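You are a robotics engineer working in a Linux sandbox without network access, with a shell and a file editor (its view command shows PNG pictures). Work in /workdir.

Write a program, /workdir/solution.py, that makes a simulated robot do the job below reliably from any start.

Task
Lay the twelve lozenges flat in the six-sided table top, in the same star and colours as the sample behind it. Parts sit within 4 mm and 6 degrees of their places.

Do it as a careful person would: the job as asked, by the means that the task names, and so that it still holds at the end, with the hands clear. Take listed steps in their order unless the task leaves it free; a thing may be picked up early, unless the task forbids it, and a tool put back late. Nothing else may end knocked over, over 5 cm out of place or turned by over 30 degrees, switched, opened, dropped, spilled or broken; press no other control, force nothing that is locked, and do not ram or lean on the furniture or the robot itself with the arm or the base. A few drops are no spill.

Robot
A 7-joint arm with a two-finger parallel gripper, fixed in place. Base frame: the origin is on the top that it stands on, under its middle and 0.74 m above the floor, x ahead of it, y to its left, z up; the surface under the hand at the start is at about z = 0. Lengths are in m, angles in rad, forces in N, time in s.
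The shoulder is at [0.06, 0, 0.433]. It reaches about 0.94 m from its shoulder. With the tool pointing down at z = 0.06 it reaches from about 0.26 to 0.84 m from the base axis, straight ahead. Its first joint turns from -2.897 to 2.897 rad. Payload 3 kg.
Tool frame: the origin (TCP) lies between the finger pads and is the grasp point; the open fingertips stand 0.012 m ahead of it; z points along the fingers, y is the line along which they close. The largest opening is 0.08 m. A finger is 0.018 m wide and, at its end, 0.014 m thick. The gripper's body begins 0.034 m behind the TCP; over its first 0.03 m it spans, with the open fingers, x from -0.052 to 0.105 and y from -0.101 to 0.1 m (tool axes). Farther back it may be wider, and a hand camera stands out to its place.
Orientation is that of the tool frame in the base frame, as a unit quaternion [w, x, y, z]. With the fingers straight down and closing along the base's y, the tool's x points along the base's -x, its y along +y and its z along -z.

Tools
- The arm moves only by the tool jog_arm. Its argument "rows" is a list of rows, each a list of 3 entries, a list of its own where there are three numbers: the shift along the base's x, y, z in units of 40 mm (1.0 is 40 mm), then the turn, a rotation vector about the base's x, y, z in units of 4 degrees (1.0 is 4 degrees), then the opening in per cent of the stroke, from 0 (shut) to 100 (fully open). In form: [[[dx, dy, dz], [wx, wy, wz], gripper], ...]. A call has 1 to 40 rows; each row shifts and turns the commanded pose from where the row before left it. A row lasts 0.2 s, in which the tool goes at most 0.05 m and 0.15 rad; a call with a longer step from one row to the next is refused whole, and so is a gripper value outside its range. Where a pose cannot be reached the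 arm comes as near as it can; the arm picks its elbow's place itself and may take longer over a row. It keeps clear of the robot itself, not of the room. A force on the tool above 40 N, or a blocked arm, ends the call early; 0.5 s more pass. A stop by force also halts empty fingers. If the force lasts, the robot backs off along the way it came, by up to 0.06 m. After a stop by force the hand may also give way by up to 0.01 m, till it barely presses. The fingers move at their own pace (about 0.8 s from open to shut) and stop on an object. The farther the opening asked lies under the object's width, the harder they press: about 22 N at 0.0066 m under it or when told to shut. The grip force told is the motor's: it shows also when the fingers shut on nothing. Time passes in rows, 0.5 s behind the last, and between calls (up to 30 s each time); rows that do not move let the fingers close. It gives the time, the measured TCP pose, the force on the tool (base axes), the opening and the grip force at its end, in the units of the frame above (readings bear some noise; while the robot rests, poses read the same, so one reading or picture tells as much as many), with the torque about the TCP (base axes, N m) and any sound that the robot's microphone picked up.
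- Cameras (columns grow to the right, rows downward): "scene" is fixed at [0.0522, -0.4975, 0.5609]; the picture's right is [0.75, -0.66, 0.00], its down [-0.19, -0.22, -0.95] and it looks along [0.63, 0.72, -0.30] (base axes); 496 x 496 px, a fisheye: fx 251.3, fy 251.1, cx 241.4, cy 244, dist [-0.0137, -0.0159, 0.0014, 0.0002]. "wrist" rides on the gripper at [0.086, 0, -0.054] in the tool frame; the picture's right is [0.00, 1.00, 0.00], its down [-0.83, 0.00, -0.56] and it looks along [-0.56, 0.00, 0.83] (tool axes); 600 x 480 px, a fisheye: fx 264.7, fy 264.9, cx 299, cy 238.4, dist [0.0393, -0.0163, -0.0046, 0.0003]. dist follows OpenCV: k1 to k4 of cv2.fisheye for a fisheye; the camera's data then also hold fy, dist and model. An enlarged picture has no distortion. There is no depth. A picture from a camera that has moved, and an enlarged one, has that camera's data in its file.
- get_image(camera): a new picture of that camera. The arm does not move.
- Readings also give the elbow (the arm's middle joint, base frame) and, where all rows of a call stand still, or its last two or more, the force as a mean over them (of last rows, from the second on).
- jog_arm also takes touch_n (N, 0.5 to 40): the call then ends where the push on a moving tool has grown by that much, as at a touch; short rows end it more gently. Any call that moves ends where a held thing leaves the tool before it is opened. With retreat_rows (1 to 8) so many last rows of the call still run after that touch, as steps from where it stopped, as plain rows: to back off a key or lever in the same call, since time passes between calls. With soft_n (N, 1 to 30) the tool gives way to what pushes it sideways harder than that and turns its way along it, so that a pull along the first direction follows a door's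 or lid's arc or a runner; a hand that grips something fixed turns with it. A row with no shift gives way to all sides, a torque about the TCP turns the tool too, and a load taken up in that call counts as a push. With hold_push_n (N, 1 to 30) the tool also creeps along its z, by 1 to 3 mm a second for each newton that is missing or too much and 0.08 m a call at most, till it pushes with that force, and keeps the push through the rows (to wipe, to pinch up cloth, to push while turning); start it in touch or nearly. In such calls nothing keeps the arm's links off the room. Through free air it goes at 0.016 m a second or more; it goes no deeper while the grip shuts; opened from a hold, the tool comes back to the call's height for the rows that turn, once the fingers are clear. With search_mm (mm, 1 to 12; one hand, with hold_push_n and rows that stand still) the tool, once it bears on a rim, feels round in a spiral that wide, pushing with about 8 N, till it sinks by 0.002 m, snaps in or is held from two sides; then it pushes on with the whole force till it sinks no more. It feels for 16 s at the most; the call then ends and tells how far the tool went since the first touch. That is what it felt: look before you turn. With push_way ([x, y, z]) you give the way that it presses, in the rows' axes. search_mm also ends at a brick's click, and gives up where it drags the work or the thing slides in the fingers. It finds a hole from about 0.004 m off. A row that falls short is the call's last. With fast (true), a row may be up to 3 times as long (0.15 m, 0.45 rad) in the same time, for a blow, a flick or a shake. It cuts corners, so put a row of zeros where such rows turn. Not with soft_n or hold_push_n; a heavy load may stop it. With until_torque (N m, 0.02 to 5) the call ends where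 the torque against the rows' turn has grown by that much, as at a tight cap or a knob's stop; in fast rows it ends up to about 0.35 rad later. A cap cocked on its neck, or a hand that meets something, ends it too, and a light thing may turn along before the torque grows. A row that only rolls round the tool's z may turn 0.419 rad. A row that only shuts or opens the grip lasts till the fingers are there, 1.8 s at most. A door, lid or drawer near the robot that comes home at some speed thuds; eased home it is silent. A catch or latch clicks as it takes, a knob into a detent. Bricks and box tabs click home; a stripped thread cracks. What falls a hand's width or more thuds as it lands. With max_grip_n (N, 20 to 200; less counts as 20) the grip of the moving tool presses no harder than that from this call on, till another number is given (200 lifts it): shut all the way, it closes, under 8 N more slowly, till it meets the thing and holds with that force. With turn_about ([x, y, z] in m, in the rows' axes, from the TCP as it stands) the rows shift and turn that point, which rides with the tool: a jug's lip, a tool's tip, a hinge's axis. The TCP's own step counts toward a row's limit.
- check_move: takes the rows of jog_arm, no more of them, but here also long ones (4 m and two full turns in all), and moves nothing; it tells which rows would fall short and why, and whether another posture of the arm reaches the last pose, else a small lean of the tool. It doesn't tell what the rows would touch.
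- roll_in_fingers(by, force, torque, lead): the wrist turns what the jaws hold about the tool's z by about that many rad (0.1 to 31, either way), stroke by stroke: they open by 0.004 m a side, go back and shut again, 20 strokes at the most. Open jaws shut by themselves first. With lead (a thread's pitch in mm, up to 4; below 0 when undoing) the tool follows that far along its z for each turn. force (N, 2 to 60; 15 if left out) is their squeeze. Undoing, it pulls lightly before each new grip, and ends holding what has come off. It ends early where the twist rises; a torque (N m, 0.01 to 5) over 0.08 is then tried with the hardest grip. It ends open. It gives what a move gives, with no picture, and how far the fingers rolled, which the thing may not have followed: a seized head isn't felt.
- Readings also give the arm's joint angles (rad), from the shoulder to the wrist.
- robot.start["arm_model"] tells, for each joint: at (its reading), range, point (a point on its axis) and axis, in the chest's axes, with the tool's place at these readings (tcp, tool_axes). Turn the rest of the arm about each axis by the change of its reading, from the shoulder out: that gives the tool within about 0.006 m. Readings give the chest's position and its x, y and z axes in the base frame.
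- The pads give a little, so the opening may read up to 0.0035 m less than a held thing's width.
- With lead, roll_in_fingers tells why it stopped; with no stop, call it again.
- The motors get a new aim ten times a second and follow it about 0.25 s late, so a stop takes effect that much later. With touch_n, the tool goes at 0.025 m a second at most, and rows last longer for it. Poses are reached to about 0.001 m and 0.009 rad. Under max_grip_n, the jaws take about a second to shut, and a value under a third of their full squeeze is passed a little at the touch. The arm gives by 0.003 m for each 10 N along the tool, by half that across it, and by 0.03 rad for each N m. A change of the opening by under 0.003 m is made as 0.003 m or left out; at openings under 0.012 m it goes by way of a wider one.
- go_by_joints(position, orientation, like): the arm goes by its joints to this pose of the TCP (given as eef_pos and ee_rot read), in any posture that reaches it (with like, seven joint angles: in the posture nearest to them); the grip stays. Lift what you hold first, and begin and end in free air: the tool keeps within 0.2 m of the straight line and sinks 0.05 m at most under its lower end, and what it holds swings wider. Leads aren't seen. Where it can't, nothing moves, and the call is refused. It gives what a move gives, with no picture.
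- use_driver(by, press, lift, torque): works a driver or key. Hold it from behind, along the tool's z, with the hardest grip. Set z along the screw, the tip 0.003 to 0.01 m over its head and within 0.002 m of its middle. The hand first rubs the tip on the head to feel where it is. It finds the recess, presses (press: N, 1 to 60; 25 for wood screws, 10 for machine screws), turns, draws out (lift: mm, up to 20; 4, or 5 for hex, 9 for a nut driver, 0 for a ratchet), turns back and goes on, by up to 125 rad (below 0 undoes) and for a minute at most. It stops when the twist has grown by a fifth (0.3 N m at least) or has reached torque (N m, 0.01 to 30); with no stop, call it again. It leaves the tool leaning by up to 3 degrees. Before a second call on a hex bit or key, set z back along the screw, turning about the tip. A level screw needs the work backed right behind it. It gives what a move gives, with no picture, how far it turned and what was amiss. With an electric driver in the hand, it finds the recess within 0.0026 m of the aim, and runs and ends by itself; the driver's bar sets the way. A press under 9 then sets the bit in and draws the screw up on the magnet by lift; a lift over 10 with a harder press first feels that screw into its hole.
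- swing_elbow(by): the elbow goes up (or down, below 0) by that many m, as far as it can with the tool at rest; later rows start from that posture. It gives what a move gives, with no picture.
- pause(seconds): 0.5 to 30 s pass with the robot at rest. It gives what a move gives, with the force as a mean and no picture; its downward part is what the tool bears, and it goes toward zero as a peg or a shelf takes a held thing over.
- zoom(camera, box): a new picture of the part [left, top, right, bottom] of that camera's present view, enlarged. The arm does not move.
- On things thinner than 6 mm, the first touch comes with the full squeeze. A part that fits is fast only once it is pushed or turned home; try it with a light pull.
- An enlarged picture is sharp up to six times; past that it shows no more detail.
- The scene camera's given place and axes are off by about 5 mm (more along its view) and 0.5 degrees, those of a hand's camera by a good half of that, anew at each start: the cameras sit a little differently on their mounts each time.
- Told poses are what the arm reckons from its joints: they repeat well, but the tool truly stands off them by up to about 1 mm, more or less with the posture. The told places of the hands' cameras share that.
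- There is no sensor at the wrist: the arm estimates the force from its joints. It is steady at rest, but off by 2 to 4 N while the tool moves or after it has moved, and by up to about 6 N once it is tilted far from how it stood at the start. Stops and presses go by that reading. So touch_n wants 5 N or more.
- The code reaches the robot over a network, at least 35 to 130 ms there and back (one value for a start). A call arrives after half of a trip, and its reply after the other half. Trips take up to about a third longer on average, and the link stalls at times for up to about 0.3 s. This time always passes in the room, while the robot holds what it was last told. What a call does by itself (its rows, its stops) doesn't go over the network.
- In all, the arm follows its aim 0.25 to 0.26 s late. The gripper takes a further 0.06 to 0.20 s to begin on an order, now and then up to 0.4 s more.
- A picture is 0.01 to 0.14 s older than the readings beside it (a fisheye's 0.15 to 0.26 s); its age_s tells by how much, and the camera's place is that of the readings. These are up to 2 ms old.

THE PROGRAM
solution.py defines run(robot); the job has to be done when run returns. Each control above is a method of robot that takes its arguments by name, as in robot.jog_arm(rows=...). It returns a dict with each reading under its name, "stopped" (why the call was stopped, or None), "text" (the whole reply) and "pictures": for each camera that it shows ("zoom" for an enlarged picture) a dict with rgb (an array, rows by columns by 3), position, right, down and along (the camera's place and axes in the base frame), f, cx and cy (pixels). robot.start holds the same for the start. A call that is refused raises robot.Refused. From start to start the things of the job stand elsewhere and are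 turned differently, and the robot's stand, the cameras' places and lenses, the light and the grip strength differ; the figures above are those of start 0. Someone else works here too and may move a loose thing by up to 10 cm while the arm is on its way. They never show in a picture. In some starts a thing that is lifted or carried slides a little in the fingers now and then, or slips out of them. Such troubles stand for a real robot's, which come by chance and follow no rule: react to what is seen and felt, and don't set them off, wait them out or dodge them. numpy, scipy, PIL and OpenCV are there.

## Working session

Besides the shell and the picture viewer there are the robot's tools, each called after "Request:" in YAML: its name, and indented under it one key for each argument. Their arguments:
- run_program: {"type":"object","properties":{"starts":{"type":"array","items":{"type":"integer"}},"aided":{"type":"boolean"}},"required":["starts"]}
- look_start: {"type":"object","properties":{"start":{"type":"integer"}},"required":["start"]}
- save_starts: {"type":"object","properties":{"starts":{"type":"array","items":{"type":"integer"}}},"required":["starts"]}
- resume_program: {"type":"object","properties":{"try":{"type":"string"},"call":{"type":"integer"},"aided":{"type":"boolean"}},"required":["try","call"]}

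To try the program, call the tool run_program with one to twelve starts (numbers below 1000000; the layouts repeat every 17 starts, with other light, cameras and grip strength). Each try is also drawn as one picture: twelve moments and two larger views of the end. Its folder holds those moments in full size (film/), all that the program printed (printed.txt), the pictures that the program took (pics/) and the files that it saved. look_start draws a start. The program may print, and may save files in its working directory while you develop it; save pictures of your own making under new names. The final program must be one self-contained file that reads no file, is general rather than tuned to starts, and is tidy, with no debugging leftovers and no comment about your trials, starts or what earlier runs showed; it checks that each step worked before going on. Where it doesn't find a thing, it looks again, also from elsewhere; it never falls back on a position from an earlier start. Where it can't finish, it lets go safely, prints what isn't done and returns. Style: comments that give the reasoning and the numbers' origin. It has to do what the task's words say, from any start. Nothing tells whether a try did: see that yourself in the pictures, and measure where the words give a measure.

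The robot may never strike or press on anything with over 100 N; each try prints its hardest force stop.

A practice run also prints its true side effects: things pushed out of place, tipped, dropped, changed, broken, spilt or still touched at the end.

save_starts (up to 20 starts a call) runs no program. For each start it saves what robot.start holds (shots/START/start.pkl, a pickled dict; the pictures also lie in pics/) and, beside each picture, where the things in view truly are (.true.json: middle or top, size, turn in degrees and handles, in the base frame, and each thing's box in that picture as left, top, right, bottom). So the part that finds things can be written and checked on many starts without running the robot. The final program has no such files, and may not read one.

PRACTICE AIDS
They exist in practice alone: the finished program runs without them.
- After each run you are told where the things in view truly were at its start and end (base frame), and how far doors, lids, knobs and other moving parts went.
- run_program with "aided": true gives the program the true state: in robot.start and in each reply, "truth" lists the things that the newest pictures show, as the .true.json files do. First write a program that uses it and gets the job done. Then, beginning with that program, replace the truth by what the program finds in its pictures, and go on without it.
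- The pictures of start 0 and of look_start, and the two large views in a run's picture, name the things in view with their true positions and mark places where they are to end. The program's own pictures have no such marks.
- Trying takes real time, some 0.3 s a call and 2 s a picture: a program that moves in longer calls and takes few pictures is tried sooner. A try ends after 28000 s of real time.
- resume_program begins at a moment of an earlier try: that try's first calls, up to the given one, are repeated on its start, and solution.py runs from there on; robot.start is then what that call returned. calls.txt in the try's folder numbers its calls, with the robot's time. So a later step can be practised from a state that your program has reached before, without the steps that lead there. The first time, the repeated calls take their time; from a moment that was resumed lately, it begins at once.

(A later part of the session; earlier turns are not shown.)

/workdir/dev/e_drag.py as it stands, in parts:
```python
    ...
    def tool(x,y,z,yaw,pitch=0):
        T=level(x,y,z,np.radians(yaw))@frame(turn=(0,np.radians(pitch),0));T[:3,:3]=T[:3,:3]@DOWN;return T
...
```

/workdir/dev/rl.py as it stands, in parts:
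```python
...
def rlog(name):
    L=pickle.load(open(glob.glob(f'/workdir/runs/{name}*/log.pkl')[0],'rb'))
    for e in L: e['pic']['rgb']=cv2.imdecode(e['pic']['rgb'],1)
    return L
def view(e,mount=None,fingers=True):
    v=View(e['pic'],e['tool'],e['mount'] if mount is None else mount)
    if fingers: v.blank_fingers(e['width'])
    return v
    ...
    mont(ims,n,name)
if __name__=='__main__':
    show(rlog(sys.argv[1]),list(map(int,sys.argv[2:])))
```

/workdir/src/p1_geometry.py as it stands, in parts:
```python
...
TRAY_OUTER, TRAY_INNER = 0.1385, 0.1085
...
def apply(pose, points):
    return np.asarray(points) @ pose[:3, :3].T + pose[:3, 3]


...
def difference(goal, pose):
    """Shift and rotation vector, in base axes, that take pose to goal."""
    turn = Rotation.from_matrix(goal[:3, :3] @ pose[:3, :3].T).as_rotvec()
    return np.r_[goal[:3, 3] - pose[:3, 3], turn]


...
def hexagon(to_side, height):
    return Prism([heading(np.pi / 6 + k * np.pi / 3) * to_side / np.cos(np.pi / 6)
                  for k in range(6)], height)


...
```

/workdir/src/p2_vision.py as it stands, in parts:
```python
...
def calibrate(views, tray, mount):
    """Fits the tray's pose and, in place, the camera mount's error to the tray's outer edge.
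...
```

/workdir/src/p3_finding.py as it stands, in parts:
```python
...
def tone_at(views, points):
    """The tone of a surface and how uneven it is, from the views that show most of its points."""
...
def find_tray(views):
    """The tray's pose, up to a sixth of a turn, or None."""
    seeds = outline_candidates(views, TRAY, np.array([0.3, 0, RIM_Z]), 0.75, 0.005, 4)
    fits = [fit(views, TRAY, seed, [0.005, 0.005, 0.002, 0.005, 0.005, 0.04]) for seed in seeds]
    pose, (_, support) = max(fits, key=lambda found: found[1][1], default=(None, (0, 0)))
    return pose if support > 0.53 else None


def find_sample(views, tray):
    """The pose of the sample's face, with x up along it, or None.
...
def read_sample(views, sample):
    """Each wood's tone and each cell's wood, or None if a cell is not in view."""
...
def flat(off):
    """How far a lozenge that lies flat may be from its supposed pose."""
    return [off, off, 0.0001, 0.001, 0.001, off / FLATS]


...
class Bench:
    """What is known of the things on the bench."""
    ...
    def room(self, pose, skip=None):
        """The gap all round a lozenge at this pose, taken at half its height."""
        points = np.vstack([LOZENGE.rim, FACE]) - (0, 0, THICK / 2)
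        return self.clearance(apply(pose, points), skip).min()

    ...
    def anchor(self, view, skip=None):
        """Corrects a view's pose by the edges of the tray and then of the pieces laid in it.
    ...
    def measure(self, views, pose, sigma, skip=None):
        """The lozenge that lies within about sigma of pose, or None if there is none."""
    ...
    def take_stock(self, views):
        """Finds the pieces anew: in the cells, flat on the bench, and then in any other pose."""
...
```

```bash
cd /workdir && cut -c1-215 runs/011_start3/printed.txt | head -95
```

```text
survey (0,) pics 0-10 call 28 t=38 pieces 12 [6, 3, 3] kinds 000000212121 open 12 minsup 0.95 tray [355.4, 48.4] 0.04 mount [-0.6, 0.3, 2.9, -3.1, 3.1, -0.9] real 34
take wood 0 r 0.359 az -74 roll -25 lean 5 call 31 t=38 checks 7
    recheck #11 [0.8, 1.2, 0.1] yaw -0.7 sup [[1.0, 1.0]] T-est [-0.3, 1.2, 0.4] yaw 0.9 tilt 0  j [0.61, -0.67, 2.57]
    held #12 w 52.1 change [-0.3, -0.3, -0.9] [-0.1, -0.0, -0.2] sup [[1.0, 1.0], [1.0, 1.0]] tilt 0.3 T-est [-0.7, 1.7, -0.2] yaw 0.4 tilt 0 
  lay cell 3 off 0.0 room 3.1 call 39
     swing [-0.39, 0.61, -0.68, 2.57, 1.25, 0.46, -0.47] [-0.9, 0.46, -0.24, 2.63, 0.84, 0.22, -0.21]
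    held #13 w 52.1 change [0.9, -1.8, 0.1] [-0.2, -0.5, -0.1] sup [[0.8, 0.95], [0.8, 0.95]] tilt 0.2 T-est [-1.3, 1.4, -0.5] yaw 0.6 tilt 0 anchor [1.0, 0.1, 0.1, -4.7, 7.2, 0.1]
    held #14 w 52.1 change [0.2, 0.0, 0.3] [-0.0, -0.1, -0.1] sup [[1.0, 1.0], [1.0, 1.0]] tilt 0.4 T-est [-1.4, 1.5, -0.7] yaw -0.3 tilt 0 anchor [1.0, -0.3, 0.0, -4.4, 7.1, -0.8]
    recheck #15 [1.2, 0.1, 0.1] yaw -0.1 sup [[1.0, 1.0]] T-est [-1.9, 1.8, 0.4] yaw 0.1 tilt 0 anchor [1.1, 0.0, -0.4, -4.0, 6.7, -0.5] j [0.46, 0.59, 3.03]
take wood 0 r 0.497 az 36 roll 4 lean 6 call 55 t=76 checks 13
     swing [-0.46, 0.46, 0.59, 3.03, 0.78, -0.26, -0.13] [-0.46, 0.46, 0.59, 3.03, 0.78, -0.26, -0.14]
    recheck #16 [0.9, -0.6, 0.0] yaw 0.8 sup [[1.0, 1.0]] T-est [-0.5, 1.7, 0.4] yaw -0.8 tilt 0  j [0.61, -0.18, 2.24]
    held #17 w 51.9 change [-0.6, -2.4, -0.2] [-0.3, 0.3, -0.4] sup [[0.4, 0.85], [0.8, 0.95]] tilt 0.6 T-est [-1.1, 1.8, 0.2] yaw -0.0 tilt 0 
  lay cell 2 off 0.0 room 2.8 call 64
    held #18 w 51.9 change [-0.4, -0.3, 0.1] [-0.1, 0.1, -0.2] sup [[1.0, 1.0], [0.6, 0.75]] tilt 0.1 T-est [-1.5, 1.0, -1.1] yaw 0.0 tilt 1 anchor [0.8, 0.3, 0.5, -1.8, 1.4, -2.2]
    held #19 w 51.9 change [0.2, -0.0, 0.0] [-0.2, -0.4, 0.0] sup [[1.0, 1.0], [0.6, 0.85]] tilt 0.3 T-est [-1.4, 1.3, -0.3] yaw 0.1 tilt 1 anchor [0.7, 0.3, 0.4, -2.9, 1.3, -2.2]
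    recheck #20 [1.5, -0.7, 0.1] yaw 0.4 sup [[1.0, 1.0]] T-est [-2.1, 1.2, 0.4] yaw -0.5 tilt 0 anchor [0.6, -0.3, 0.2, -3.5, -0.2, -2.0] j [0.38, 0.18, 3.03]
take wood 0 r 0.627 az 44 roll -6 lean -0 call 79 t=98 checks 19
    recheck #21 [0.4, -0.7, 0.1] yaw 0.5 sup [[1.0, 1.0]] T-est [-0.7, 1.8, 0.4] yaw -0.5 tilt 0  j [0.81, -0.21, 1.84]
    held #21 FAILED w 0.0 sup [[1.0, 1.0]]
Looking again: the fingers do not hold a lozenge.
survey (0,) pics 22-32 call 114 t=146 pieces 12 [6, 3, 3] kinds 000000212121 open 10 minsup 0.92 tray [354.6, 48.7] 0.21 mount [-0.8, 1.1, 2.5, -2.3, 4.1, -1.3] real 34
   cells 2:1.1/0.1 3:0.4/0.1
take wood 0 r 0.695 az 46 roll -9 lean -0 call 118 t=146 checks 28
    recheck #33 [1.9, -0.9, 0.1] yaw 0.3 sup [[1.0, 1.0]] T-est [-1.9, -0.2, 0.4] yaw -1.2 tilt 0  j [1.01, -0.38, 1.5]
    held #34 w 51.9 change [1.3, -2.5, -0.5] [-0.7, 0.1, 0.2] sup [[1.0, 1.0], [1.0, 1.0]] tilt 0.5 T-est [-0.5, 0.9, -0.7] yaw 0.0 tilt 0 
  lay cell 4 off 0.0 room 3.3 call 126
     swing [1.12, 1.01, -0.38, 1.49, 0.48, 0.73, -0.11] [1.05, 0.99, -0.28, 1.5, 0.38, 0.7, -0.05]
    held #35 w 51.9 change [-1.6, 0.3, -0.0] [-0.2, -0.4, 0.1] sup [[1.0, 1.0], [1.0, 1.0]] tilt 0.4 T-est [-0.8, 1.8, 0.4] yaw 0.0 tilt 1 anchor [-0.2, 0.1, -0.9, -3.6, 2.9, -1.0]
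    held #36 w 51.9 change [0.2, 0.3, 0.3] [0.0, -0.1, -0.0] sup [[1.0, 1.0], [1.0, 1.0]] tilt 0.5 T-est [-0.9, 1.5, 0.3] yaw 0.1 tilt 1 anchor [-0.2, -0.2, -1.1, -3.1, 4.9, -2.0]
    recheck #37 [-0.3, 0.8, 0.0] yaw -0.1 sup [[1.0, 1.0]] T-est [-0.6, 1.0, 0.5] yaw -0.2 tilt 0 anchor [-0.1, 0.2, -0.8, -6.0, 2.9, -0.0] j [0.46, 0.35, 2.78]
take wood 0 r 0.354 az -35 roll 40 lean 0 call 141 t=182 checks 33
     swing [-0.25, 0.46, 0.35, 2.78, 1.19, -0.17, -0.61] [-0.25, 0.44, 0.32, 2.83, 0.95, -0.17, -0.4]
    recheck #38 [0.8, 0.1, 0.1] yaw -0.1 sup [[1.0, 1.0]] T-est [-1.7, 2.2, 0.4] yaw -0.0 tilt 0  j [0.44, 0.05, 2.75]
    held #39 w 51.8 change [0.6, -2.7, -0.2] [0.1, -0.0, 0.5] sup [[1.0, 1.0], [1.0, 1.0]] tilt 0.2 T-est [-2.0, 1.5, -0.5] yaw 0.4 tilt 0 
  lay cell 1 off 0.0 room 3.2 call 150
    held #40 w 51.8 change [0.5, 0.3, 0.1] [-0.3, 0.1, -0.1] sup [[0.8, 0.95], [0.8, 0.95]] tilt 0.1 T-est [0.1, 1.1, -0.1] yaw -0.4 tilt 0 anchor [-1.3, 0.1, -0.5, -2.9, -4.7, 0.5]
    held #41 w 51.8 change [0.2, 0.1, 0.6] [-0.1, -0.1, 0.0] sup [[0.8, 0.95], [0.8, 0.95]] tilt 0.1 T-est [-0.1, 1.6, 0.2] yaw -0.1 tilt 0 anchor [-1.2, -0.2, -0.8, -2.9, -4.4, 3.7]
    recheck #42 [-0.2, -1.0, 0.1] yaw -0.6 sup [[1.0, 1.0]] T-est [-0.0, 0.9, 0.4] yaw 0.3 tilt 0 anchor [-1.0, 0.8, -0.5, -1.2, -4.8, -1.0] j [0.43, 0.14, 2.8]
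take wood 0 r 0.440 az -51 roll -14 lean -0 call 164 t=204 checks 38
    recheck #43 [-0.3, 0.1, 0.1] yaw 1.1 sup [[1.0, 1.0]] T-est [-1.2, 2.2, 0.4] yaw -0.3 tilt 0  j [0.56, -0.31, 2.45]
    held #44 w 51.9 change [-0.2, -1.8, -0.8] [-0.2, -0.3, 0.2] sup [[1.0, 1.0], [1.0, 1.0]] tilt 0.6 T-est [-0.3, 2.3, -1.3] yaw -0.1 tilt 0 
  lay cell 5 off 0.0 room 3.2 call 172
     swing [-0.45, 0.55, -0.29, 2.46, 0.82, 0.21, -0.39] [-0.58, 0.53, -0.19, 2.48, 0.63, 0.16, -0.26]
    held #45 w 51.8 change [1.8, -0.6, 0.4] [-0.2, 0.3, -0.1] sup [[1.0, 1.0], [1.0, 1.0]] tilt 0.5 T-est [-1.7, 1.2, -0.2] yaw -0.1 tilt 0 anchor [-0.5, 0.2, -1.1, -4.0, -2.6, -0.9]
    held #46 w 51.8 change [0.1, -0.0, -0.1] [-0.2, -0.2, 0.1] sup [[1.0, 1.0], [1.0, 1.0]] tilt 0.3 T-est [-1.3, 0.8, -0.3] yaw 0.1 tilt 0 anchor [-0.3, 0.1, -1.2, -5.3, -0.5, -2.4]
    recheck #47 [-0.5, 0.4, 0.1] yaw 0.4 sup [[1.0, 1.0]] T-est [-1.0, 0.8, 0.4] yaw -0.7 tilt 0 anchor [-0.2, 0.3, -0.8, -4.2, -4.3, -0.9] j [0.45, -0.01, 2.7]
take wood 0 r 0.311 az 72 roll 58 lean -0 call 188 t=228 checks 44
    recheck #48 [1.0, 0.6, 0.1] yaw 0.3 sup [[1.0, 1.0]] T-est [0.7, 0.2, 0.4] yaw 0.3 tilt 0  j [0.41, -0.08, 2.88]
    held #49 w 51.9 change [-1.4, -0.1, -0.1] [-0.0, -0.3, -0.1] sup [[1.0, 1.0], [1.0, 1.0]] tilt 0.4 T-est [0.7, 0.1, -0.6] yaw 0.2 tilt 0 
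  lay cell 0 off 0.0 room 1.4 call 196
    held #50 w 51.9 change [-2.2, -2.0, -0.3] [0.1, 0.4, 0.0] sup [[0.6, 0.85], [1.0, 1.0]] tilt 0.8 T-est [-0.5, 1.0, -0.3] yaw 0.6 tilt 1 anchor [0.1, 0.6, -0.0, -2.7, 2.2, -1.0]
    held #51 w 51.9 change [0.3, 0.0, -0.6] [-0.1, -0.0, -0.0] sup [[0.8, 0.95], [1.0, 1.0]] tilt 0.4 T-est [-0.4, 1.8, -0.9] yaw -0.5 tilt 1 anchor [0.3, 0.5, -0.5, -2.4, 1.2, -0.3]
    recheck #52 [-0.8, -0.5, 0.1] yaw -0.4 sup [[1.0, 1.0]] T-est [-0.4, 1.3, 0.4] yaw 0.2 tilt 0 anchor [-0.1, 0.3, -0.2, -2.7, 1.9, -1.1] j [0.47, -0.08, 2.63]
take wood 1 r 0.405 az 48 roll -32 lean 5 call 210 t=253 checks 49
    recheck #53 [0.6, -0.1, 0.1] yaw -0.2 sup [[1.0, 1.0]] T-est [-0.9, 1.4, 0.4] yaw 0.2 tilt 0  j [0.48, -0.11, 2.54]
    held #54 w 51.8 change [-0.3, -2.6, 0.6] [0.1, 0.4, 0.3] sup [[0.8, 0.95], [0.8, 0.9]] tilt 0.6 T-est [-1.4, 1.2, -0.6] yaw -0.5 tilt 0 
  lay cell 9 off 0.0 room 2.8 call 218
    held #55 w 51.8 change [0.5, 0.3, -0.1] [-0.2, -0.1, 0.1] sup [[1.0, 1.0], [1.0, 1.0]] tilt 0.2 T-est [-1.0, 1.7, 0.9] yaw 0.3 tilt 0 anchor [-0.6, -0.2, -0.8, -3.2, -2.4, -1.8]
    held #56 w 51.8 change [0.5, -0.0, -0.2] [-0.1, -0.2, -0.2] sup [[0.6, 0.8], [0.6, 0.75]] tilt 0.4 T-est [-0.6, 1.4, 0.9] yaw -0.3 tilt 0 anchor [-0.5, -0.1, -0.8, -4.2, -3.2, -2.1]
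    recheck #57 [-1.4, -0.6, 0.0] yaw -0.8 sup [[0.6, 0.9]] T-est [1.2, 1.1, 0.5] yaw 0.5 tilt 0 anchor [-0.7, -0.1, -0.7, -3.5, -3.2, -1.7] j [0.38, 0.03, 3.0]
take wood 2 r 0.570 az 55 roll 14 lean -0 call 232 t=274 checks 54
    recheck #58 [2.1, 0.5, 0.1] yaw 1.0 sup [[1.0, 1.0]] T-est [-1.0, -0.1, 0.4] yaw -1.4 tilt 0  j [0.69, -0.07, 2.08]
    held #59 w 51.9 change [0.6, -2.1, 0.1] [-0.4, 0.3, 0.4] sup [[1.0, 1.0], [1.0, 1.0]] tilt 0.7 T-est [-1.2, 0.4, -0.3] yaw -0.2 tilt 0 
  lay cell 10 off 0.0 room 1.0 call 240
    held #60 w 51.9 change [-0.6, -0.6, -0.6] [-0.0, 0.4, 0.1] sup [[1.0, 1.0], [1.0, 1.0]] tilt 0.8 T-est [-1.2, 0.5, 1.6] yaw -0.1 tilt 1 anchor [-0.9, 0.5, -1.7, -6.6, -4.1, -0.6]
    held #61 w 51.9 change [0.5, 0.1, 0.3] [0.0, -0.3, 0.1] sup [[1.0, 1.0], [1.0, 1.0]] tilt 0.3 T-est [-0.6, 1.5, 0.1] yaw 0.0 tilt 0 anchor [-0.9, 0.3, -0.7, -6.3, -3.3, -0.9]
    recheck #62 [0.4, 0.0, 0.0] yaw 0.8 sup [[1.0, 1.0]] T-est [0.1, 1.5, 0.5] yaw -1.0 tilt 0 anchor [-0.7, 0.2, -0.7, -6.2, -4.6, -1.3] j [0.42, 0.12, 3.0]
take wood 2 r 0.461 az 75 roll 5 lean -0 call 254 t=298 checks 59
    recheck #63 [1.8, 0.4, 0.1] yaw 0.2 sup [[1.0, 1.0]] T-est [-0.6, 0.9, 0.4] yaw -0.2 tilt 0  j [0.53, -0.07, 2.45]
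    held #64 w 51.8 change [-0.5, -1.8, -0.2] [-0.3, 0.3, 0.2] sup [[1.0, 1.0], [1.0, 1.0]] tilt 0.6 T-est [-1.1, -0.3, -0.5] yaw 0.2 tilt 0 
  lay cell 8 off 0.0 room 1.6 call 262
    held #65 w 51.8 change [-2.4, -0.5, -0.2] [0.2, 0.4, -0.2] sup [[1.0, 1.0], [1.0, 1.0]] tilt 0.5 T-est [-0.8, 2.4, 0.2] yaw 0.3 tilt 0 anchor [0.2, -0.2, -1.1, -2.5, 0.8, -3.5]
    held #66 w 51.8 change [0.5, 0.3, -0.3] [0.1, -0.8, 0.0] sup [[1.0, 1.0], [0.8, 0.95]] tilt 0.7 T-est [-0.3, 1.8, -0.3] yaw -0.1 tilt 1 anchor [-0.0, 0.1, -0.7, -3.8, 3.5, -2.8]
    recheck #67 [-0.5, -0.4, 0.0] yaw -1.5 sup [[1.0, 1.0]] T-est [-0.7, 1.7, 0.5] yaw 1.3 tilt 0 anchor [0.2, -0.0, -0.9, -2.8, 0.9, -1.8] j [0.47, 0.46, 2.88]
take wood 1 r 0.536 az -23 roll -46 lean -0 call 275 t=322 checks 63
     swing [0.07, 0.47, 0.46, 2.88, 0.88, -0.26, 0.14] [0.15, 0.44, 0.33, 2.92, 0.6, -0.24, 0.39]
    recheck #68 [-1.0, -0.0, 0.1] yaw 0.1 sup [[1.0, 1.0]] T-est [-0.3, 1.7, 0.5] yaw 0.0 tilt 0  j [0.67, -0.29, 2.17]
    held #69 w 51.8 change [-0.1, -1.2, -0.6] [0.0, 0.7, -0.3] sup [[1.0, 1.0], [1.0, 1.0]] tilt 0.7 T-est [-0.2, 2.0, -1.1] yaw -0.2 tilt 0 
  lay cell 11 off 0.0 room 1.0 call 284
     swing [-0.06, 0.67, -0.28, 2.18, 0.53, 0.35, 0.42] [-0.2, 0.65, -0.16, 2.2, 0.32, 0.32, 0.56]
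    held #70 w 51.8 change [0.3, -0.7, 0.5] [-0.0, -0.1, 0.1] sup [[0.8, 0.95], [0.8, 0.95]] tilt 0.4 T-est [-0.7, 1.6, 0.4] yaw -0.2 tilt 0 anchor [-0.2, 0.3, -0.8, -3.7, 2.1, -2.1]
    held #71 w 51.8 change [-0.0, -0.4, -0.4] [-0.1, -0.4, 0.1] sup [[0.6, 0.9], [0.8, 0.9]] tilt 0.4 T-est [-1.4, 1.6, 1.1] yaw -0.1 tilt 0 anchor [0.1, 0.3, -1.1, -4.5, 2.4, -1.5]
    recheck #72 [0.5, -1.5, 0.1] yaw -0.4 sup [[1.0, 1.0]] T-est [-1.4, 2.9, 0.4] yaw 0.2 tilt 0 anchor [0.1, -0.0, -0.7, -4.2, 1.0, -1.7] j [0.42, 0.08, 2.85]
take wood 1 r 0.249 az -55 roll -62 lean 3 call 298 t=344 checks 68
    recheck #73 [0.3, 1.1, 0.0] yaw -0.0 sup [[1.0, 1.0]] T-est [-0.8, 1.4, 0.5] yaw -0.6 tilt 0  j [0.43, 0.44, 3.0]
    held #74 w 51.8 change [-0.9, 0.0, 0.7] [-0.3, -0.2, 0.0] sup [[1.0, 1.0], [1.0, 1.0]] tilt 0.2 T-est [0.6, 2.2, 0.0] yaw -0.7 tilt 0 
  lay cell 7 off 0.0 room 1.2 call 306
     swing [-1.41, 0.42, 0.43, 3.0, 0.4, -0.21, 0.65] [-1.41, 0.43, 0.43, 3.0, 0.4, -0.21, 0.65]
    held #75 w 51.8 change [1.6, -2.3, 0.1] [-0.2, 0.3, 0.1] sup [[0.8, 0.95], [0.8, 0.95]] tilt 0.3 T-est [-1.1, 0.5, 0.7] yaw -0.0 tilt 0 anchor [-0.6, 0.2, -0.4, -3.2, -3.0, -0.4]
    held #76 w 51.8 change [0.2, -0.3, -0.0] [0.1, -0.4, 0.1] sup [[0.8, 0.95], [0.4, 0.8]] tilt 0.8 T-est [-1.1, 1.4, 0.1] yaw 0.0 tilt 1 anchor [-0.7, 0.0, -0.9, -2.2, -3.4, -0.3]
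    recheck #77 [0.8, 0.6, 0.0] yaw 1.3 sup [[0.6, 0.9]] T-est [-2.4, -0.5, 0.5] yaw -1.5 tilt 0 anchor [-0.5, -0.0, -0.6, -2.4, -3.6, -0.5] j [0.4, -0.05, 2.76]
take wood 2 r 0.458 az -29 roll -33 lean 0 call 320 t=370 checks 72
    recheck #78 [-0.6, 0.0, 0.1] yaw 0.0 sup [[1.0, 1.0]] T-est [-1.2, 1.6, 0.4] yaw 0.5 tilt 0  j [0.54, -0.13, 2.45]
    held #79 w 51.9 change [-0.2, -1.5, -1.5] [0.0, 0.4, -0.1] sup [[1.0, 1.0], [1.0, 1.0]] tilt 0.5 T-est [-0.4, 2.2, -0.5] yaw 0.4 tilt 0 
```

View /workdir/runs/011_start7/film.png

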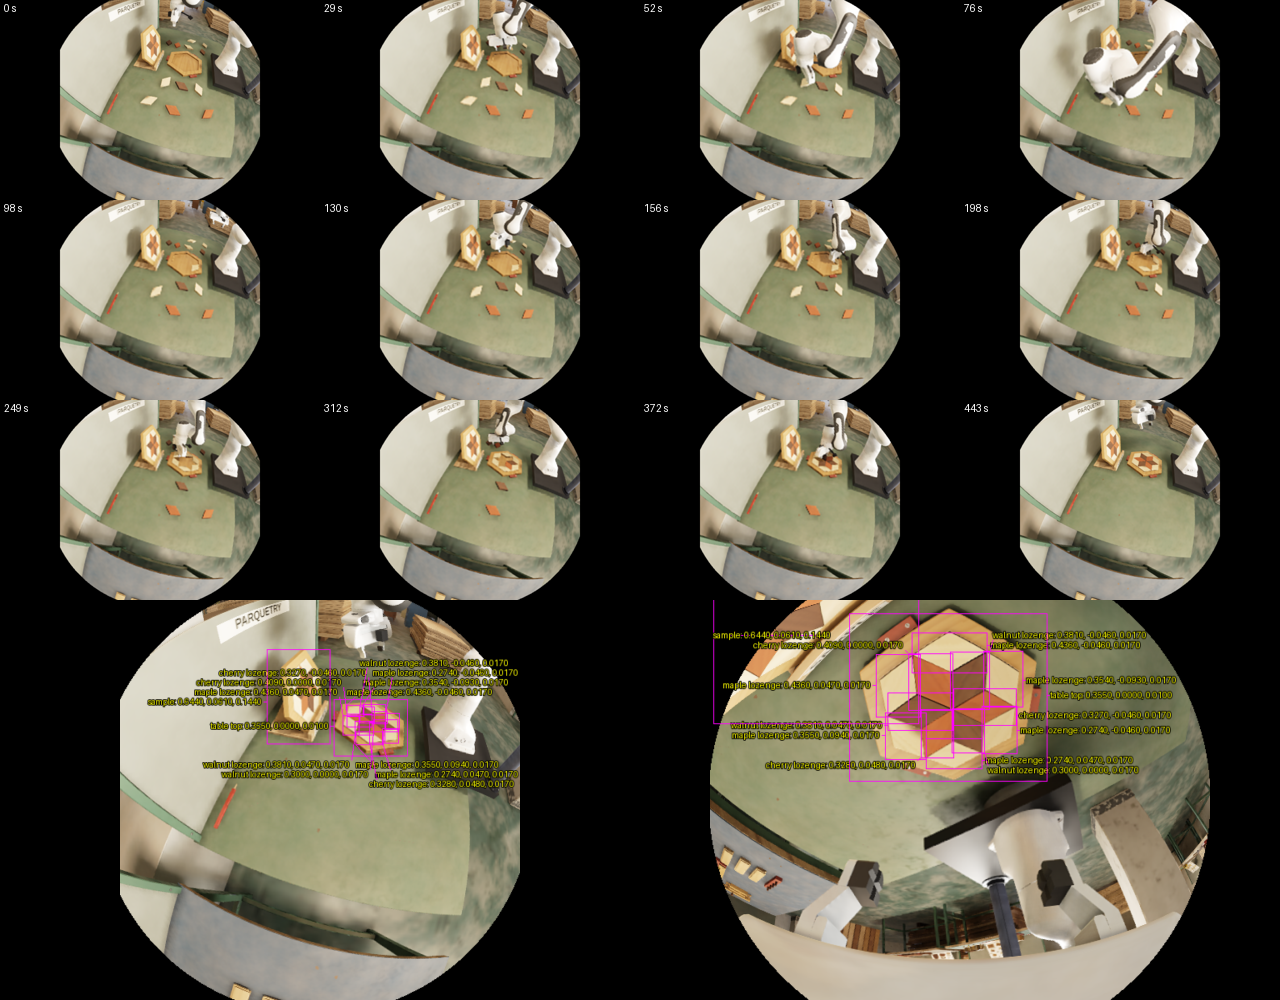

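```bash
cd /workdir && cut -c1-215 runs/011_start3/printed.txt | sed -n 96,118p; grep -v "held\|recheck\|take\|lay cell" runs/011_start7/printed.txt | cut -c1-200; cat dev/t_stock.py; cd dev; python rl.py 011_start3 122 123 124 125 126 119
```

```text
  lay cell 6 off 0.0 room 0.6 call 328
    held #80 w 51.9 change [1.6, -1.2, 0.6] [-0.1, 0.0, -0.2] sup [[1.0, 1.0], [1.0, 1.0]] tilt 0.2 T-est [-1.4, 1.7, 0.3] yaw -0.3 tilt 1 anchor [-0.6, -0.0, -0.7, -2.6, -3.4, -0.6]
    held #81 w 51.9 change [0.8, 0.2, -0.6] [0.3, -0.3, 0.2] sup [[1.0, 1.0], [1.0, 1.0]] tilt 0.5 T-est [-0.5, 2.0, 0.4] yaw -0.2 tilt 1 anchor [-0.7, 0.1, -0.9, -3.4, -3.5, 0.0]
    recheck #82 [-0.3, 0.1, 0.1] yaw -0.2 sup [[0.6, 0.9]] T-est [-0.7, 1.1, 0.4] yaw -0.0 tilt 0 anchor [0.1, -0.1, -0.6, -2.3, -4.5, -0.6] j [0.44, -0.01, 2.77]
survey (0,) pics 83-93 call 367 t=431 pieces 12 [6, 3, 3] kinds 000000212121 open 1 minsup 0.92 tray [354.6, 48.6] 0.30 mount [-0.3, 0.4, 2.8, -3.2, 2.6, -3.6] real 36
   odd piece wood 0 [434.8, 97.9, 17.0] yaw 120.6 tilt 0.0 sup 1.00 T-est [0.2, -0.9, 8.5] yaw -0.6 tilt 0
   cells 0:1.1/-0.1 1:0.9/-0.1 2:0.9/-0.1 3:0.4/0.0 4:0.9/-0.4 6:0.8/0.6 7:0.6/-0.3 8:1.0/-1.1 9:1.2/-0.1 10:1.2/0.1 11:0.7/-0.1
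     swing [-0.58, 0.31, 0.64, 2.68, -0.45, 0.5, -2.28] [-0.33, 0.26, 0.42, 2.69, -0.27, 0.47, -2.4]
survey (0,) pics 94-104 call 576 t=489 pieces 12 [6, 3, 3] kinds 000000212121 open 1 minsup 0.92 tray [354.4, 48.4] 0.18 mount [-0.1, -0.4, 4.2, -3.5, 1.3, -1.5] real 34
   odd piece wood 0 [434.6, 97.5, 17.0] yaw 120.4 tilt 0.0 sup 1.00 T-est [0.4, -0.5, 8.5] yaw -0.4 tilt 0
   cells 0:1.1/0.0 1:0.9/-0.1 2:0.9/-0.2 3:0.4/0.0 4:0.8/-0.4 6:0.8/0.6 7:0.6/-0.3 8:1.1/-1.1 9:1.2/-0.1 10:1.2/0.0 11:0.7/-0.0
     swing [-1.08, 0.58, 1.05, 2.62, -0.93, 0.71, -1.95] [-0.36, 0.27, 0.45, 2.69, -0.29, 0.48, -2.4]
survey (0,) pics 105-115 call 785 t=548 pieces 12 [6, 3, 3] kinds 000000212121 open 3 minsup 0.92 tray [354.2, 48.4] 0.28 mount [-0.1, -0.5, 5.1, -2.0, 1.8, -4.0] real 32
   odd piece wood 1 [408.1, 49.1, 25.2] yaw 0.9 tilt 0.0 sup 0.95 T-est [-0.1, 0.9, 0.3] yaw -0.9 tilt 0
   odd piece wood 0 [381.6, 0.6, 25.2] yaw -59.8 tilt 0.0 sup 1.00 T-est [-0.6, 2.4, 0.3] yaw -0.2 tilt 0
   odd piece wood 2 [325.2, -0.0, 17.0] yaw 59.6 tilt 0.0 sup 1.00 T-est [1.8, 3.0, 8.5] yaw 0.4 tilt 0
   cells 0:1.1/-0.0 1:0.9/-0.1 2:0.9/-0.2 3:0.4/0.0 4:0.8/-0.4 7:0.5/-0.4 8:1.0/-1.0 9:1.1/-0.1 10:1.1/-0.0
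     swing [-1.09, 0.59, 1.06, 2.62, -0.94, 0.72, -1.94] [-0.49, 0.29, 0.56, 2.68, -0.38, 0.49, -2.33]
survey (0,) pics 116-126 call 993 t=608 pieces 12 [6, 3, 3] kinds 000000212121 open 1 minsup 0.92 tray [354.6, 48.7] 0.19 mount [0.1, 0.4, 2.7, -4.1, 1.4, -1.4] real 36
   odd piece wood 0 [434.4, 97.9, 17.0] yaw 120.0 tilt 0.0 sup 1.00 T-est [0.6, -0.9, 8.5] yaw 0.0 tilt 0
   cells 0:1.1/0.0 1:0.9/-0.0 2:0.9/-0.2 3:0.3/0.0 4:0.9/-0.4 6:0.7/0.5 7:0.6/-0.3 8:1.1/-1.0 9:1.2/-0.1 10:1.2/0.1 11:0.7/-0.0
     swing [-0.66, 0.34, 0.71, 2.67, -0.52, 0.52, -2.23] [-0.45, 0.28, 0.53, 2.69, -0.36, 0.48, -2.34]
survey (0,) pics 127-137 call 1201 t=667 pieces 12 [6, 3, 3] kinds 000000212121 open 1 minsup 0.92 tray [354.4, 48.5] 0.27 mount [-0.6, -0.4, 4.0, -3.9, 3.0, -1.4] real 36
survey (0,) pics 0-10 call 28 t=38 pieces 12 [6, 3, 3] kinds 000000212121 open 12 minsup 0.95 tray [354.7, -1.3] -0.02 mount [-0.4, -1.0, -0.5, -1.8, 0.8, 6.7] real 34
     swing [-0.35, 0.23, 0.3, 2.72, -0.17, 0.45, -2.48] [-0.35, 0.23, 0.3, 2.72, -0.17, 0.45, -2.48]
     swing [0.12, 0.41, 0.31, 3.04, 0.66, -0.23, -0.75] [0.12, 0.41, 0.31, 3.04, 0.66, -0.23, -0.75]
Looking again: the fingers do not hold a lozenge.
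survey (0,) pics 17-27 call 89 t=121 pieces 12 [6, 3, 3] kinds 000000212121 open 11 minsup 0.91 tray [353.9, -0.8] -0.06 mount [-0.6, -1.2, 0.3, -0.6, 1.4, 6.9] real 35
   cells 2:1.1/0.3
     swing [-0.44, 0.66, -0.64, 2.44, 0.98, 0.44, -1.12] [-0.83, 0.53, -0.33, 2.5, 0.52, 0.28, -0.81]
     swing [-0.58, 0.44, 0.51, 3.01, 0.8, -0.23, -0.36] [-0.57, 0.44, 0.51, 3.01, 0.81, -0.23, -0.36]
     swing [0.27, 0.44, 0.26, 2.79, 1.02, -0.13, 0.02] [0.28, 0.42, 0.12, 2.88, 0.38, -0.14, 0.55]
     swing [-0.65, 0.6, -0.25, 2.33, 0.57, 0.26, 0.76] [-0.92, 0.57, -0.05, 2.36, 0.14, 0.21, 1.08]
     swing [1.19, 0.48, -0.46, 2.82, -1.1, -0.23, 0.31] [1.15, 0.45, -0.39, 2.86, -0.9, -0.22, 0.12]
     swing [0.25, 0.39, -0.29, 3.01, -0.35, -0.17, -0.2] [0.25, 0.39, -0.29, 3.01, -0.35, -0.17, -0.2]
survey (0,) pics 83-93 call 361 t=438 pieces 12 [6, 3, 3] kinds 000000212121 open 0 minsup 0.91 tray [354.0, -1.0] -0.14 mount [-0.2, -1.8, 1.3, -1.4, -0.9, 7.9] real 26
   cells 0:1.2/0.2 1:1.0/-0.1 2:0.9/0.1 3:0.7/0.0 4:1.3/-0.3 5:1.1/0.0 6:0.7/0.4 7:0.8/-0.2 8:1.8/-0.4 9:1.2/0.1 10:1.5/0.3 11:0.9/-0.4
     swing [-1.11, 0.47, 0.94, 2.64, -0.77, 0.61, -2.06] [-0.5, 0.27, 0.43, 2.69, -0.27, 0.47, -2.41]
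All twelve lozenges lie in their places.
end t=443 calls 364 pics 94
from rl import *
def tool_of(r):
    q=r['ee_rot'];return frame(r['eef_pos'],Rotation.from_quat([*q[1:],q[0]]).as_rotvec())
def cam(p): return frame(p['position'],Rotation.from_matrix(np.stack([p['right'],p['down'],p['along']],1)).as_rotvec())
def mk(r,mount,st):
    v=View(r['pictures']['wrist'],cam(r['pictures']['wrist'])@inverse(cam(st['pictures']['wrist']))@tool_of(st),mount);v.blank_fingers(.08);return v
for s in logs():
    L=load(s);mount=np.eye(4);V=[mk(r,mount,L[0][1]) for t,r in L[1:]];t0=time.time()
    F=[fit(V[:6],TRAY,c,[0.005, 0.005, 0.002, 0.005, 0.005, 0.04]) for c in outline_candidates(V[:6],TRAY,np.array([0.3,0,RIM_Z]),0.75,0.005,4)]
    tray=calibrate(V,max(F,key=lambda f:f[1][1])[0],mount)
    P=find_sample(V[:6],tray)
    cols=np.array([tone_at(V,apply(P@c,FACE))[0] for c in pattern(1.5*SIDE,FLATS)])
    for k in range(6):
        if not np.isfinite(cols[k]).all(): cols[k]=cols[2]
    kinds=fclusterdata(cols,3,'maxclust',method='ward')-1
    b=Bench(tray,P,np.array([cols[kinds==k].mean(0) for k in range(3)]),kinds)
    t1=time.time();b.take_stock(V)
    T=[t for t in truth(L) if 'loz' in t['name']]
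    err=[min(np.linalg.norm(p.pose[:2,3]-t['centre'][:2]) for t in T) for p in b.pieces]
    names={(int(p.wood),min(T,key=lambda t:np.linalg.norm(p.pose[:2,3]-t['centre'][:2]))['name'][0]) for p in b.pieces}
    print(s,np.round([f[1][1] for f in F],2),kinds[[0,6,7]],len(b.pieces),sorted(names),'err %.1f'%(max(err)*1000),'sup %.2f'%min(p.support for p in b.pieces),'uneven %.2f'%max(tone_at(V,apply(p.pose,FACE))[1] for p in b.pieces),'%.1fs %.1fs'%(t1-t0,time.time()-t1))
```

View /tmp/v/a.png

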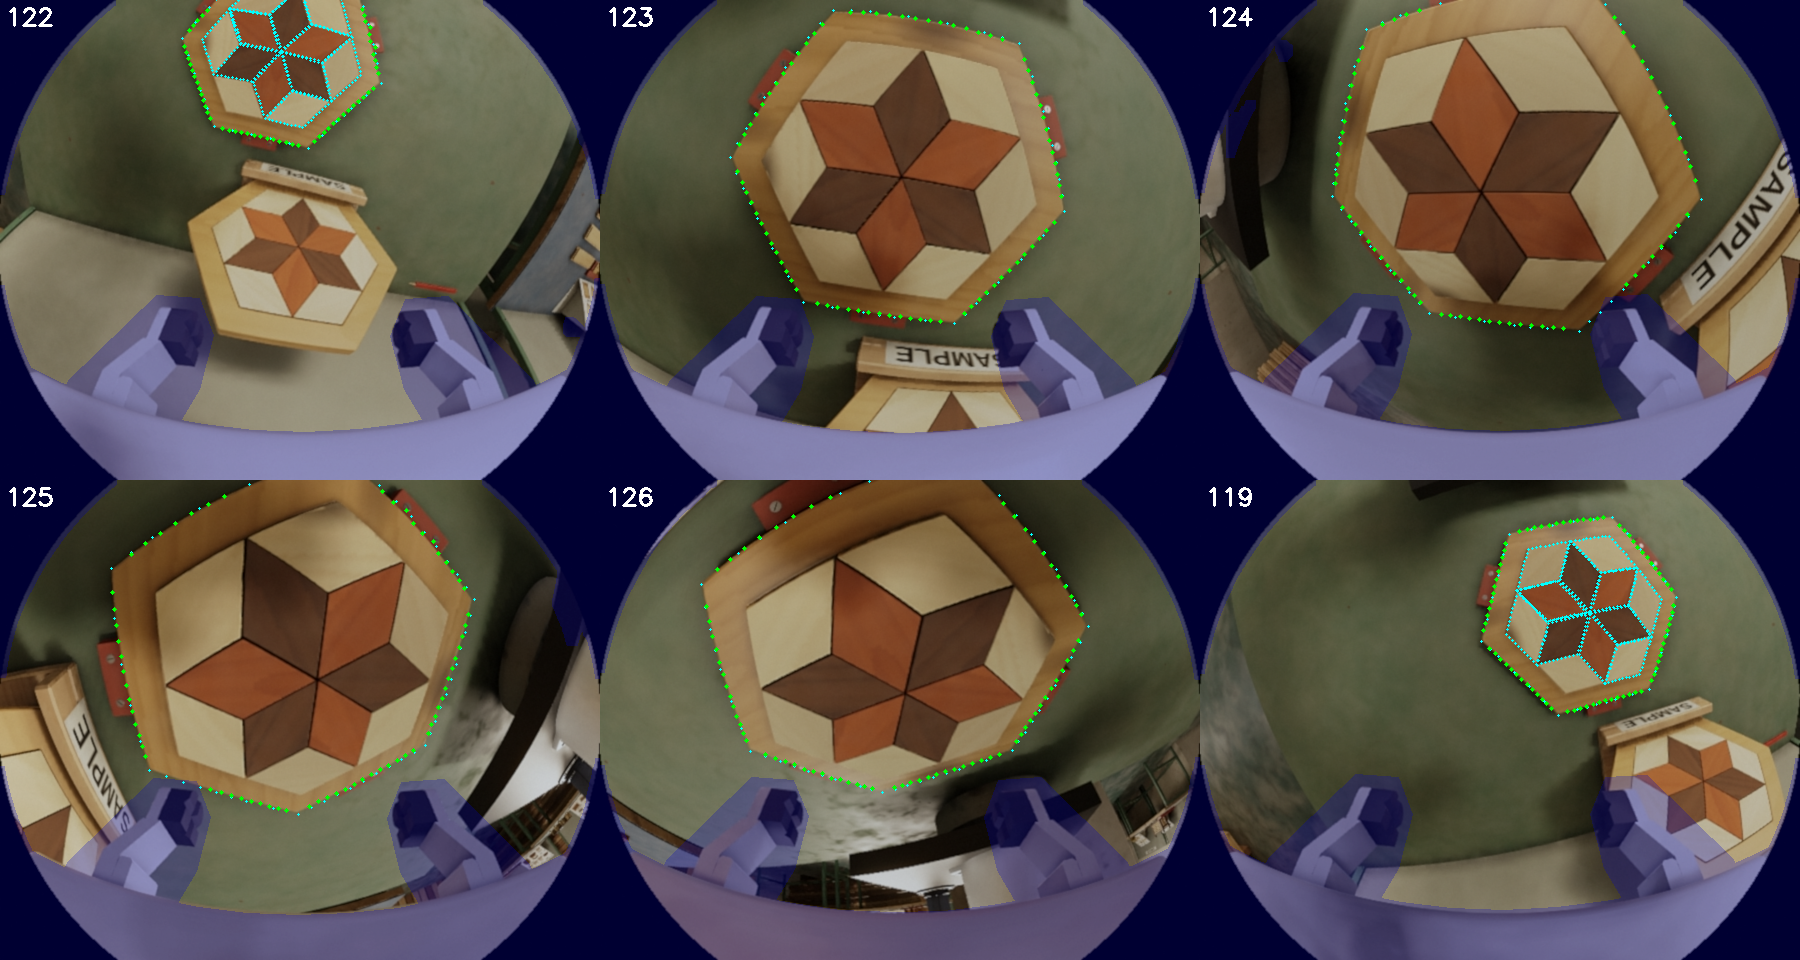

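```bash
cd /workdir/dev && cat >> rl.py <<'EOF'
def replay(L,a,b,stock=True):
    mount=L[a]['mount'].copy();V=[view(e,mount) for e in L[a:b+1]]
    close=[v for v in V if v.tool[2,3]<.2];views=[v for v in V if v.tool[2,3]>=.2]
    tray=find_tray(views[:-1]);sample=find_sample(views[:-1],tray);reading=read_sample(views,sample)
    B=Bench(calibrate(V,tray,mount),sample,*reading)
    for v in close: B.anchor(v)
    if stock: B.take_stock(V)
    return B,V
def surveys(name):
    import re
    return [(int(a),int(b)) for a,b in re.findall(r'pics (\d+)-(\d+)',open(glob.glob(f'/workdir/runs/{name}*/printed.txt')[0]).read())]
EOF
python - <<'EOF'
import re
s=open('rl.py').read()
i=s.index("if __name__");j=s.index("def replay")
open('rl.py','w').write(s[:i]+s[j:]+s[i:j])
EOF
cat > t_b.py <<'EOF'
from rl import *
L=rlog('011_start3')
for a,b in [(83,93),(105,115),(149,159)]:
    B,V=replay(L,a,b,False)
    print(np.round(B.woods,2).tolist(),'tray',np.round(tone_at(V,apply(B.tray,hexagon((TRAY_INNER + TRAY_OUTER) / 2, 0).rim))[0],2))
    for k,c in enumerate(B.cells):
        p=B.measure(V,c.pose,flat(.0015))
        if p is None: print(k,None);continue
        print(k,np.round(p.tone,2),'un %.2f sup %.2f room %.1f'%(p.uneven,p.support,1000*B.room(p.pose)),np.round(1000*difference(p.pose,c.pose),1))
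        B.pieces.append(p)
EOF
python t_b.py
```

```text
[[2.23, 0.74, -2.16], [3.69, 1.67, -1.42], [4.58, 2.48, -1.61]] tray [ 2.43  2.01 -1.69]
0 [ 1.95  1.12 -2.03] un 0.03 sup 1.00 room 1.0 [-1.1 -0.2  0.2  0.1 -0.1 -1.3]
1 [ 2.07  1.15 -2.  ] un 0.03 sup 0.96 room 0.8 [-0.3 -0.9  0.1  0.2 -0.  -1.8]
2 [ 1.94  1.12 -2.04] un 0.03 sup 0.92 room 0.7 [ 0.5 -0.7  0.1 -0.   0.3 -2.5]
3 [ 2.17  1.25 -1.9 ] un 0.03 sup 1.00 room 0.5 [ 0.2  0.3  0.1 -0.2  0.3  0.1]
4 [ 2.05  1.27 -1.92] un 0.08 sup 1.00 room 0.8 [-0.3  0.8  0.1 -0.1  0.3 -7.7]
5 [ 2.06  1.51 -1.76] un 0.06 sup 1.00 room 0.8 [-0.8  0.4  0.2  0.  -0.2  5.4]
6 [ 5.28  2.26 -1.31] un 0.09 sup 0.99 room 0.7 [-0.4  0.3  0.2  0.   0.2  3.7]
7 [ 3.51  1.47 -1.22] un 0.09 sup 0.97 room 0.5 [-0.2  0.5  0.2  0.   0.1 -5.1]
8 [ 5.26  2.38 -1.42] un 0.05 sup 1.00 room -0.0 [ -0.9   0.6   0.1   0.1  -0.  -19.8]
9 [ 3.39  1.4  -1.2 ] un 0.07 sup 1.00 room 0.1 [-1.2 -0.2  0.1 -0.   0.1 -1.3]
10 [ 5.31  2.27 -1.31] un 0.07 sup 1.00 room 0.2 [-1.  -0.6  0.1 -0.   0.2  1. ]
11 [ 3.34  1.36 -1.11] un 0.10 sup 1.00 room 0.4 [-0.1 -0.7  0.2 -0.1  0.  -1.8]
[[2.22, 0.75, -2.15], [3.66, 1.66, -1.41], [4.57, 2.48, -1.61]] tray [ 2.43  2.01 -1.7 ]
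0 [ 1.94  1.12 -2.03] un 0.03 sup 1.00 room 1.1 [-1.1 -0.2  0.2  0.2 -0.1 -0. ]
1 [ 2.07  1.16 -2.01] un 0.03 sup 0.96 room 0.9 [-0.2 -0.9  0.1  0.2  0.  -2. ]
2 [ 1.95  1.13 -2.05] un 0.03 sup 0.92 room 0.7 [ 0.6 -0.7  0.  -0.   0.3 -3.9]
3 [ 2.18  1.26 -1.91] un 0.03 sup 1.00 room 0.6 [ 0.2  0.3  0.1 -0.2  0.3  0. ]
4 [ 2.05  1.26 -1.93] un 0.08 sup 1.00 room 0.8 [-0.2  0.8  0.  -0.1  0.3 -6.3]
5 [ 2.07  1.49 -1.79] un 0.06 sup 1.00 room 0.9 [-0.8  0.5  0.2 -0.  -0.1  5.5]
6 [ 5.3   2.26 -1.32] un 0.10 sup 1.00 room 0.6 [-0.3  0.3  0.2  0.   0.   5. ]
7 [ 3.51  1.48 -1.23] un 0.08 sup 1.00 room 0.4 [-0.3  0.4  0.2  0.1  0.1 -7. ]
8 [ 5.29  2.39 -1.42] un 0.04 sup 1.00 room 0.1 [ -0.8   0.5   0.1   0.   -0.  -17.6]
9 [ 3.41  1.41 -1.21] un 0.06 sup 1.00 room 0.1 [-1.1 -0.2  0.1  0.   0.  -1.4]
10 [ 5.34  2.29 -1.33] un 0.08 sup 1.00 room 0.3 [-0.9 -0.6  0.1  0.   0.2 -0.4]
11 [ 3.37  1.37 -1.14] un 0.10 sup 1.00 room 0.4 [-0.1 -0.7  0.2 -0.1  0.  -0.6]
[[2.24, 0.75, -2.17], [3.69, 1.67, -1.42], [4.61, 2.49, -1.63]] tray [ 2.36  1.97 -1.65]
0 [ 1.89  1.09 -1.97] un 0.03 sup 1.00 room 1.0 [-1.1 -0.2  0.2  0.1 -0.1 -1.8]
1 [ 2.    1.12 -1.93] un 0.03 sup 0.96 room 0.8 [-0.3 -0.8  0.1  0.2  0.  -1.4]
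2 [ 1.87  1.09 -1.97] un 0.03 sup 0.92 room 0.7 [ 0.5 -0.7  0.  -0.   0.3 -3.5]
3 [ 2.09  1.22 -1.84] un 0.03 sup 1.00 room 0.5 [ 0.2  0.3  0.1 -0.2  0.3  0.2]
4 [ 1.98  1.23 -1.87] un 0.06 sup 1.00 room 0.8 [-0.3  0.8  0.1 -0.1  0.3 -7.8]
5 [ 2.01  1.46 -1.74] un 0.06 sup 1.00 room 0.9 [-0.8  0.4  0.2 -0.  -0.1  4.9]
6 [ 5.14  2.22 -1.28] un 0.09 sup 1.00 room 0.6 [-0.3  0.2  0.2 -0.   0.1  4.3]
7 [ 3.4   1.44 -1.18] un 0.08 sup 1.00 room 0.5 [-0.2  0.5  0.2  0.   0.2 -5.5]
8 [ 5.09  2.32 -1.36] un 0.05 sup 1.00 room 0.1 [ -0.9   0.6   0.1   0.    0.  -18.8]
9 [ 3.28  1.37 -1.15] un 0.06 sup 1.00 room 0.0 [-1.2 -0.2  0.1 -0.   0.  -1.3]
10 [ 5.16  2.22 -1.27] un 0.07 sup 1.00 room 0.2 [-1.  -0.6  0.1 -0.   0.2  0.2]
11 [ 3.28  1.34 -1.1 ] un 0.10 sup 1.00 room 0.4 [-0.1 -0.7  0.2 -0.1  0.  -0.3]
```

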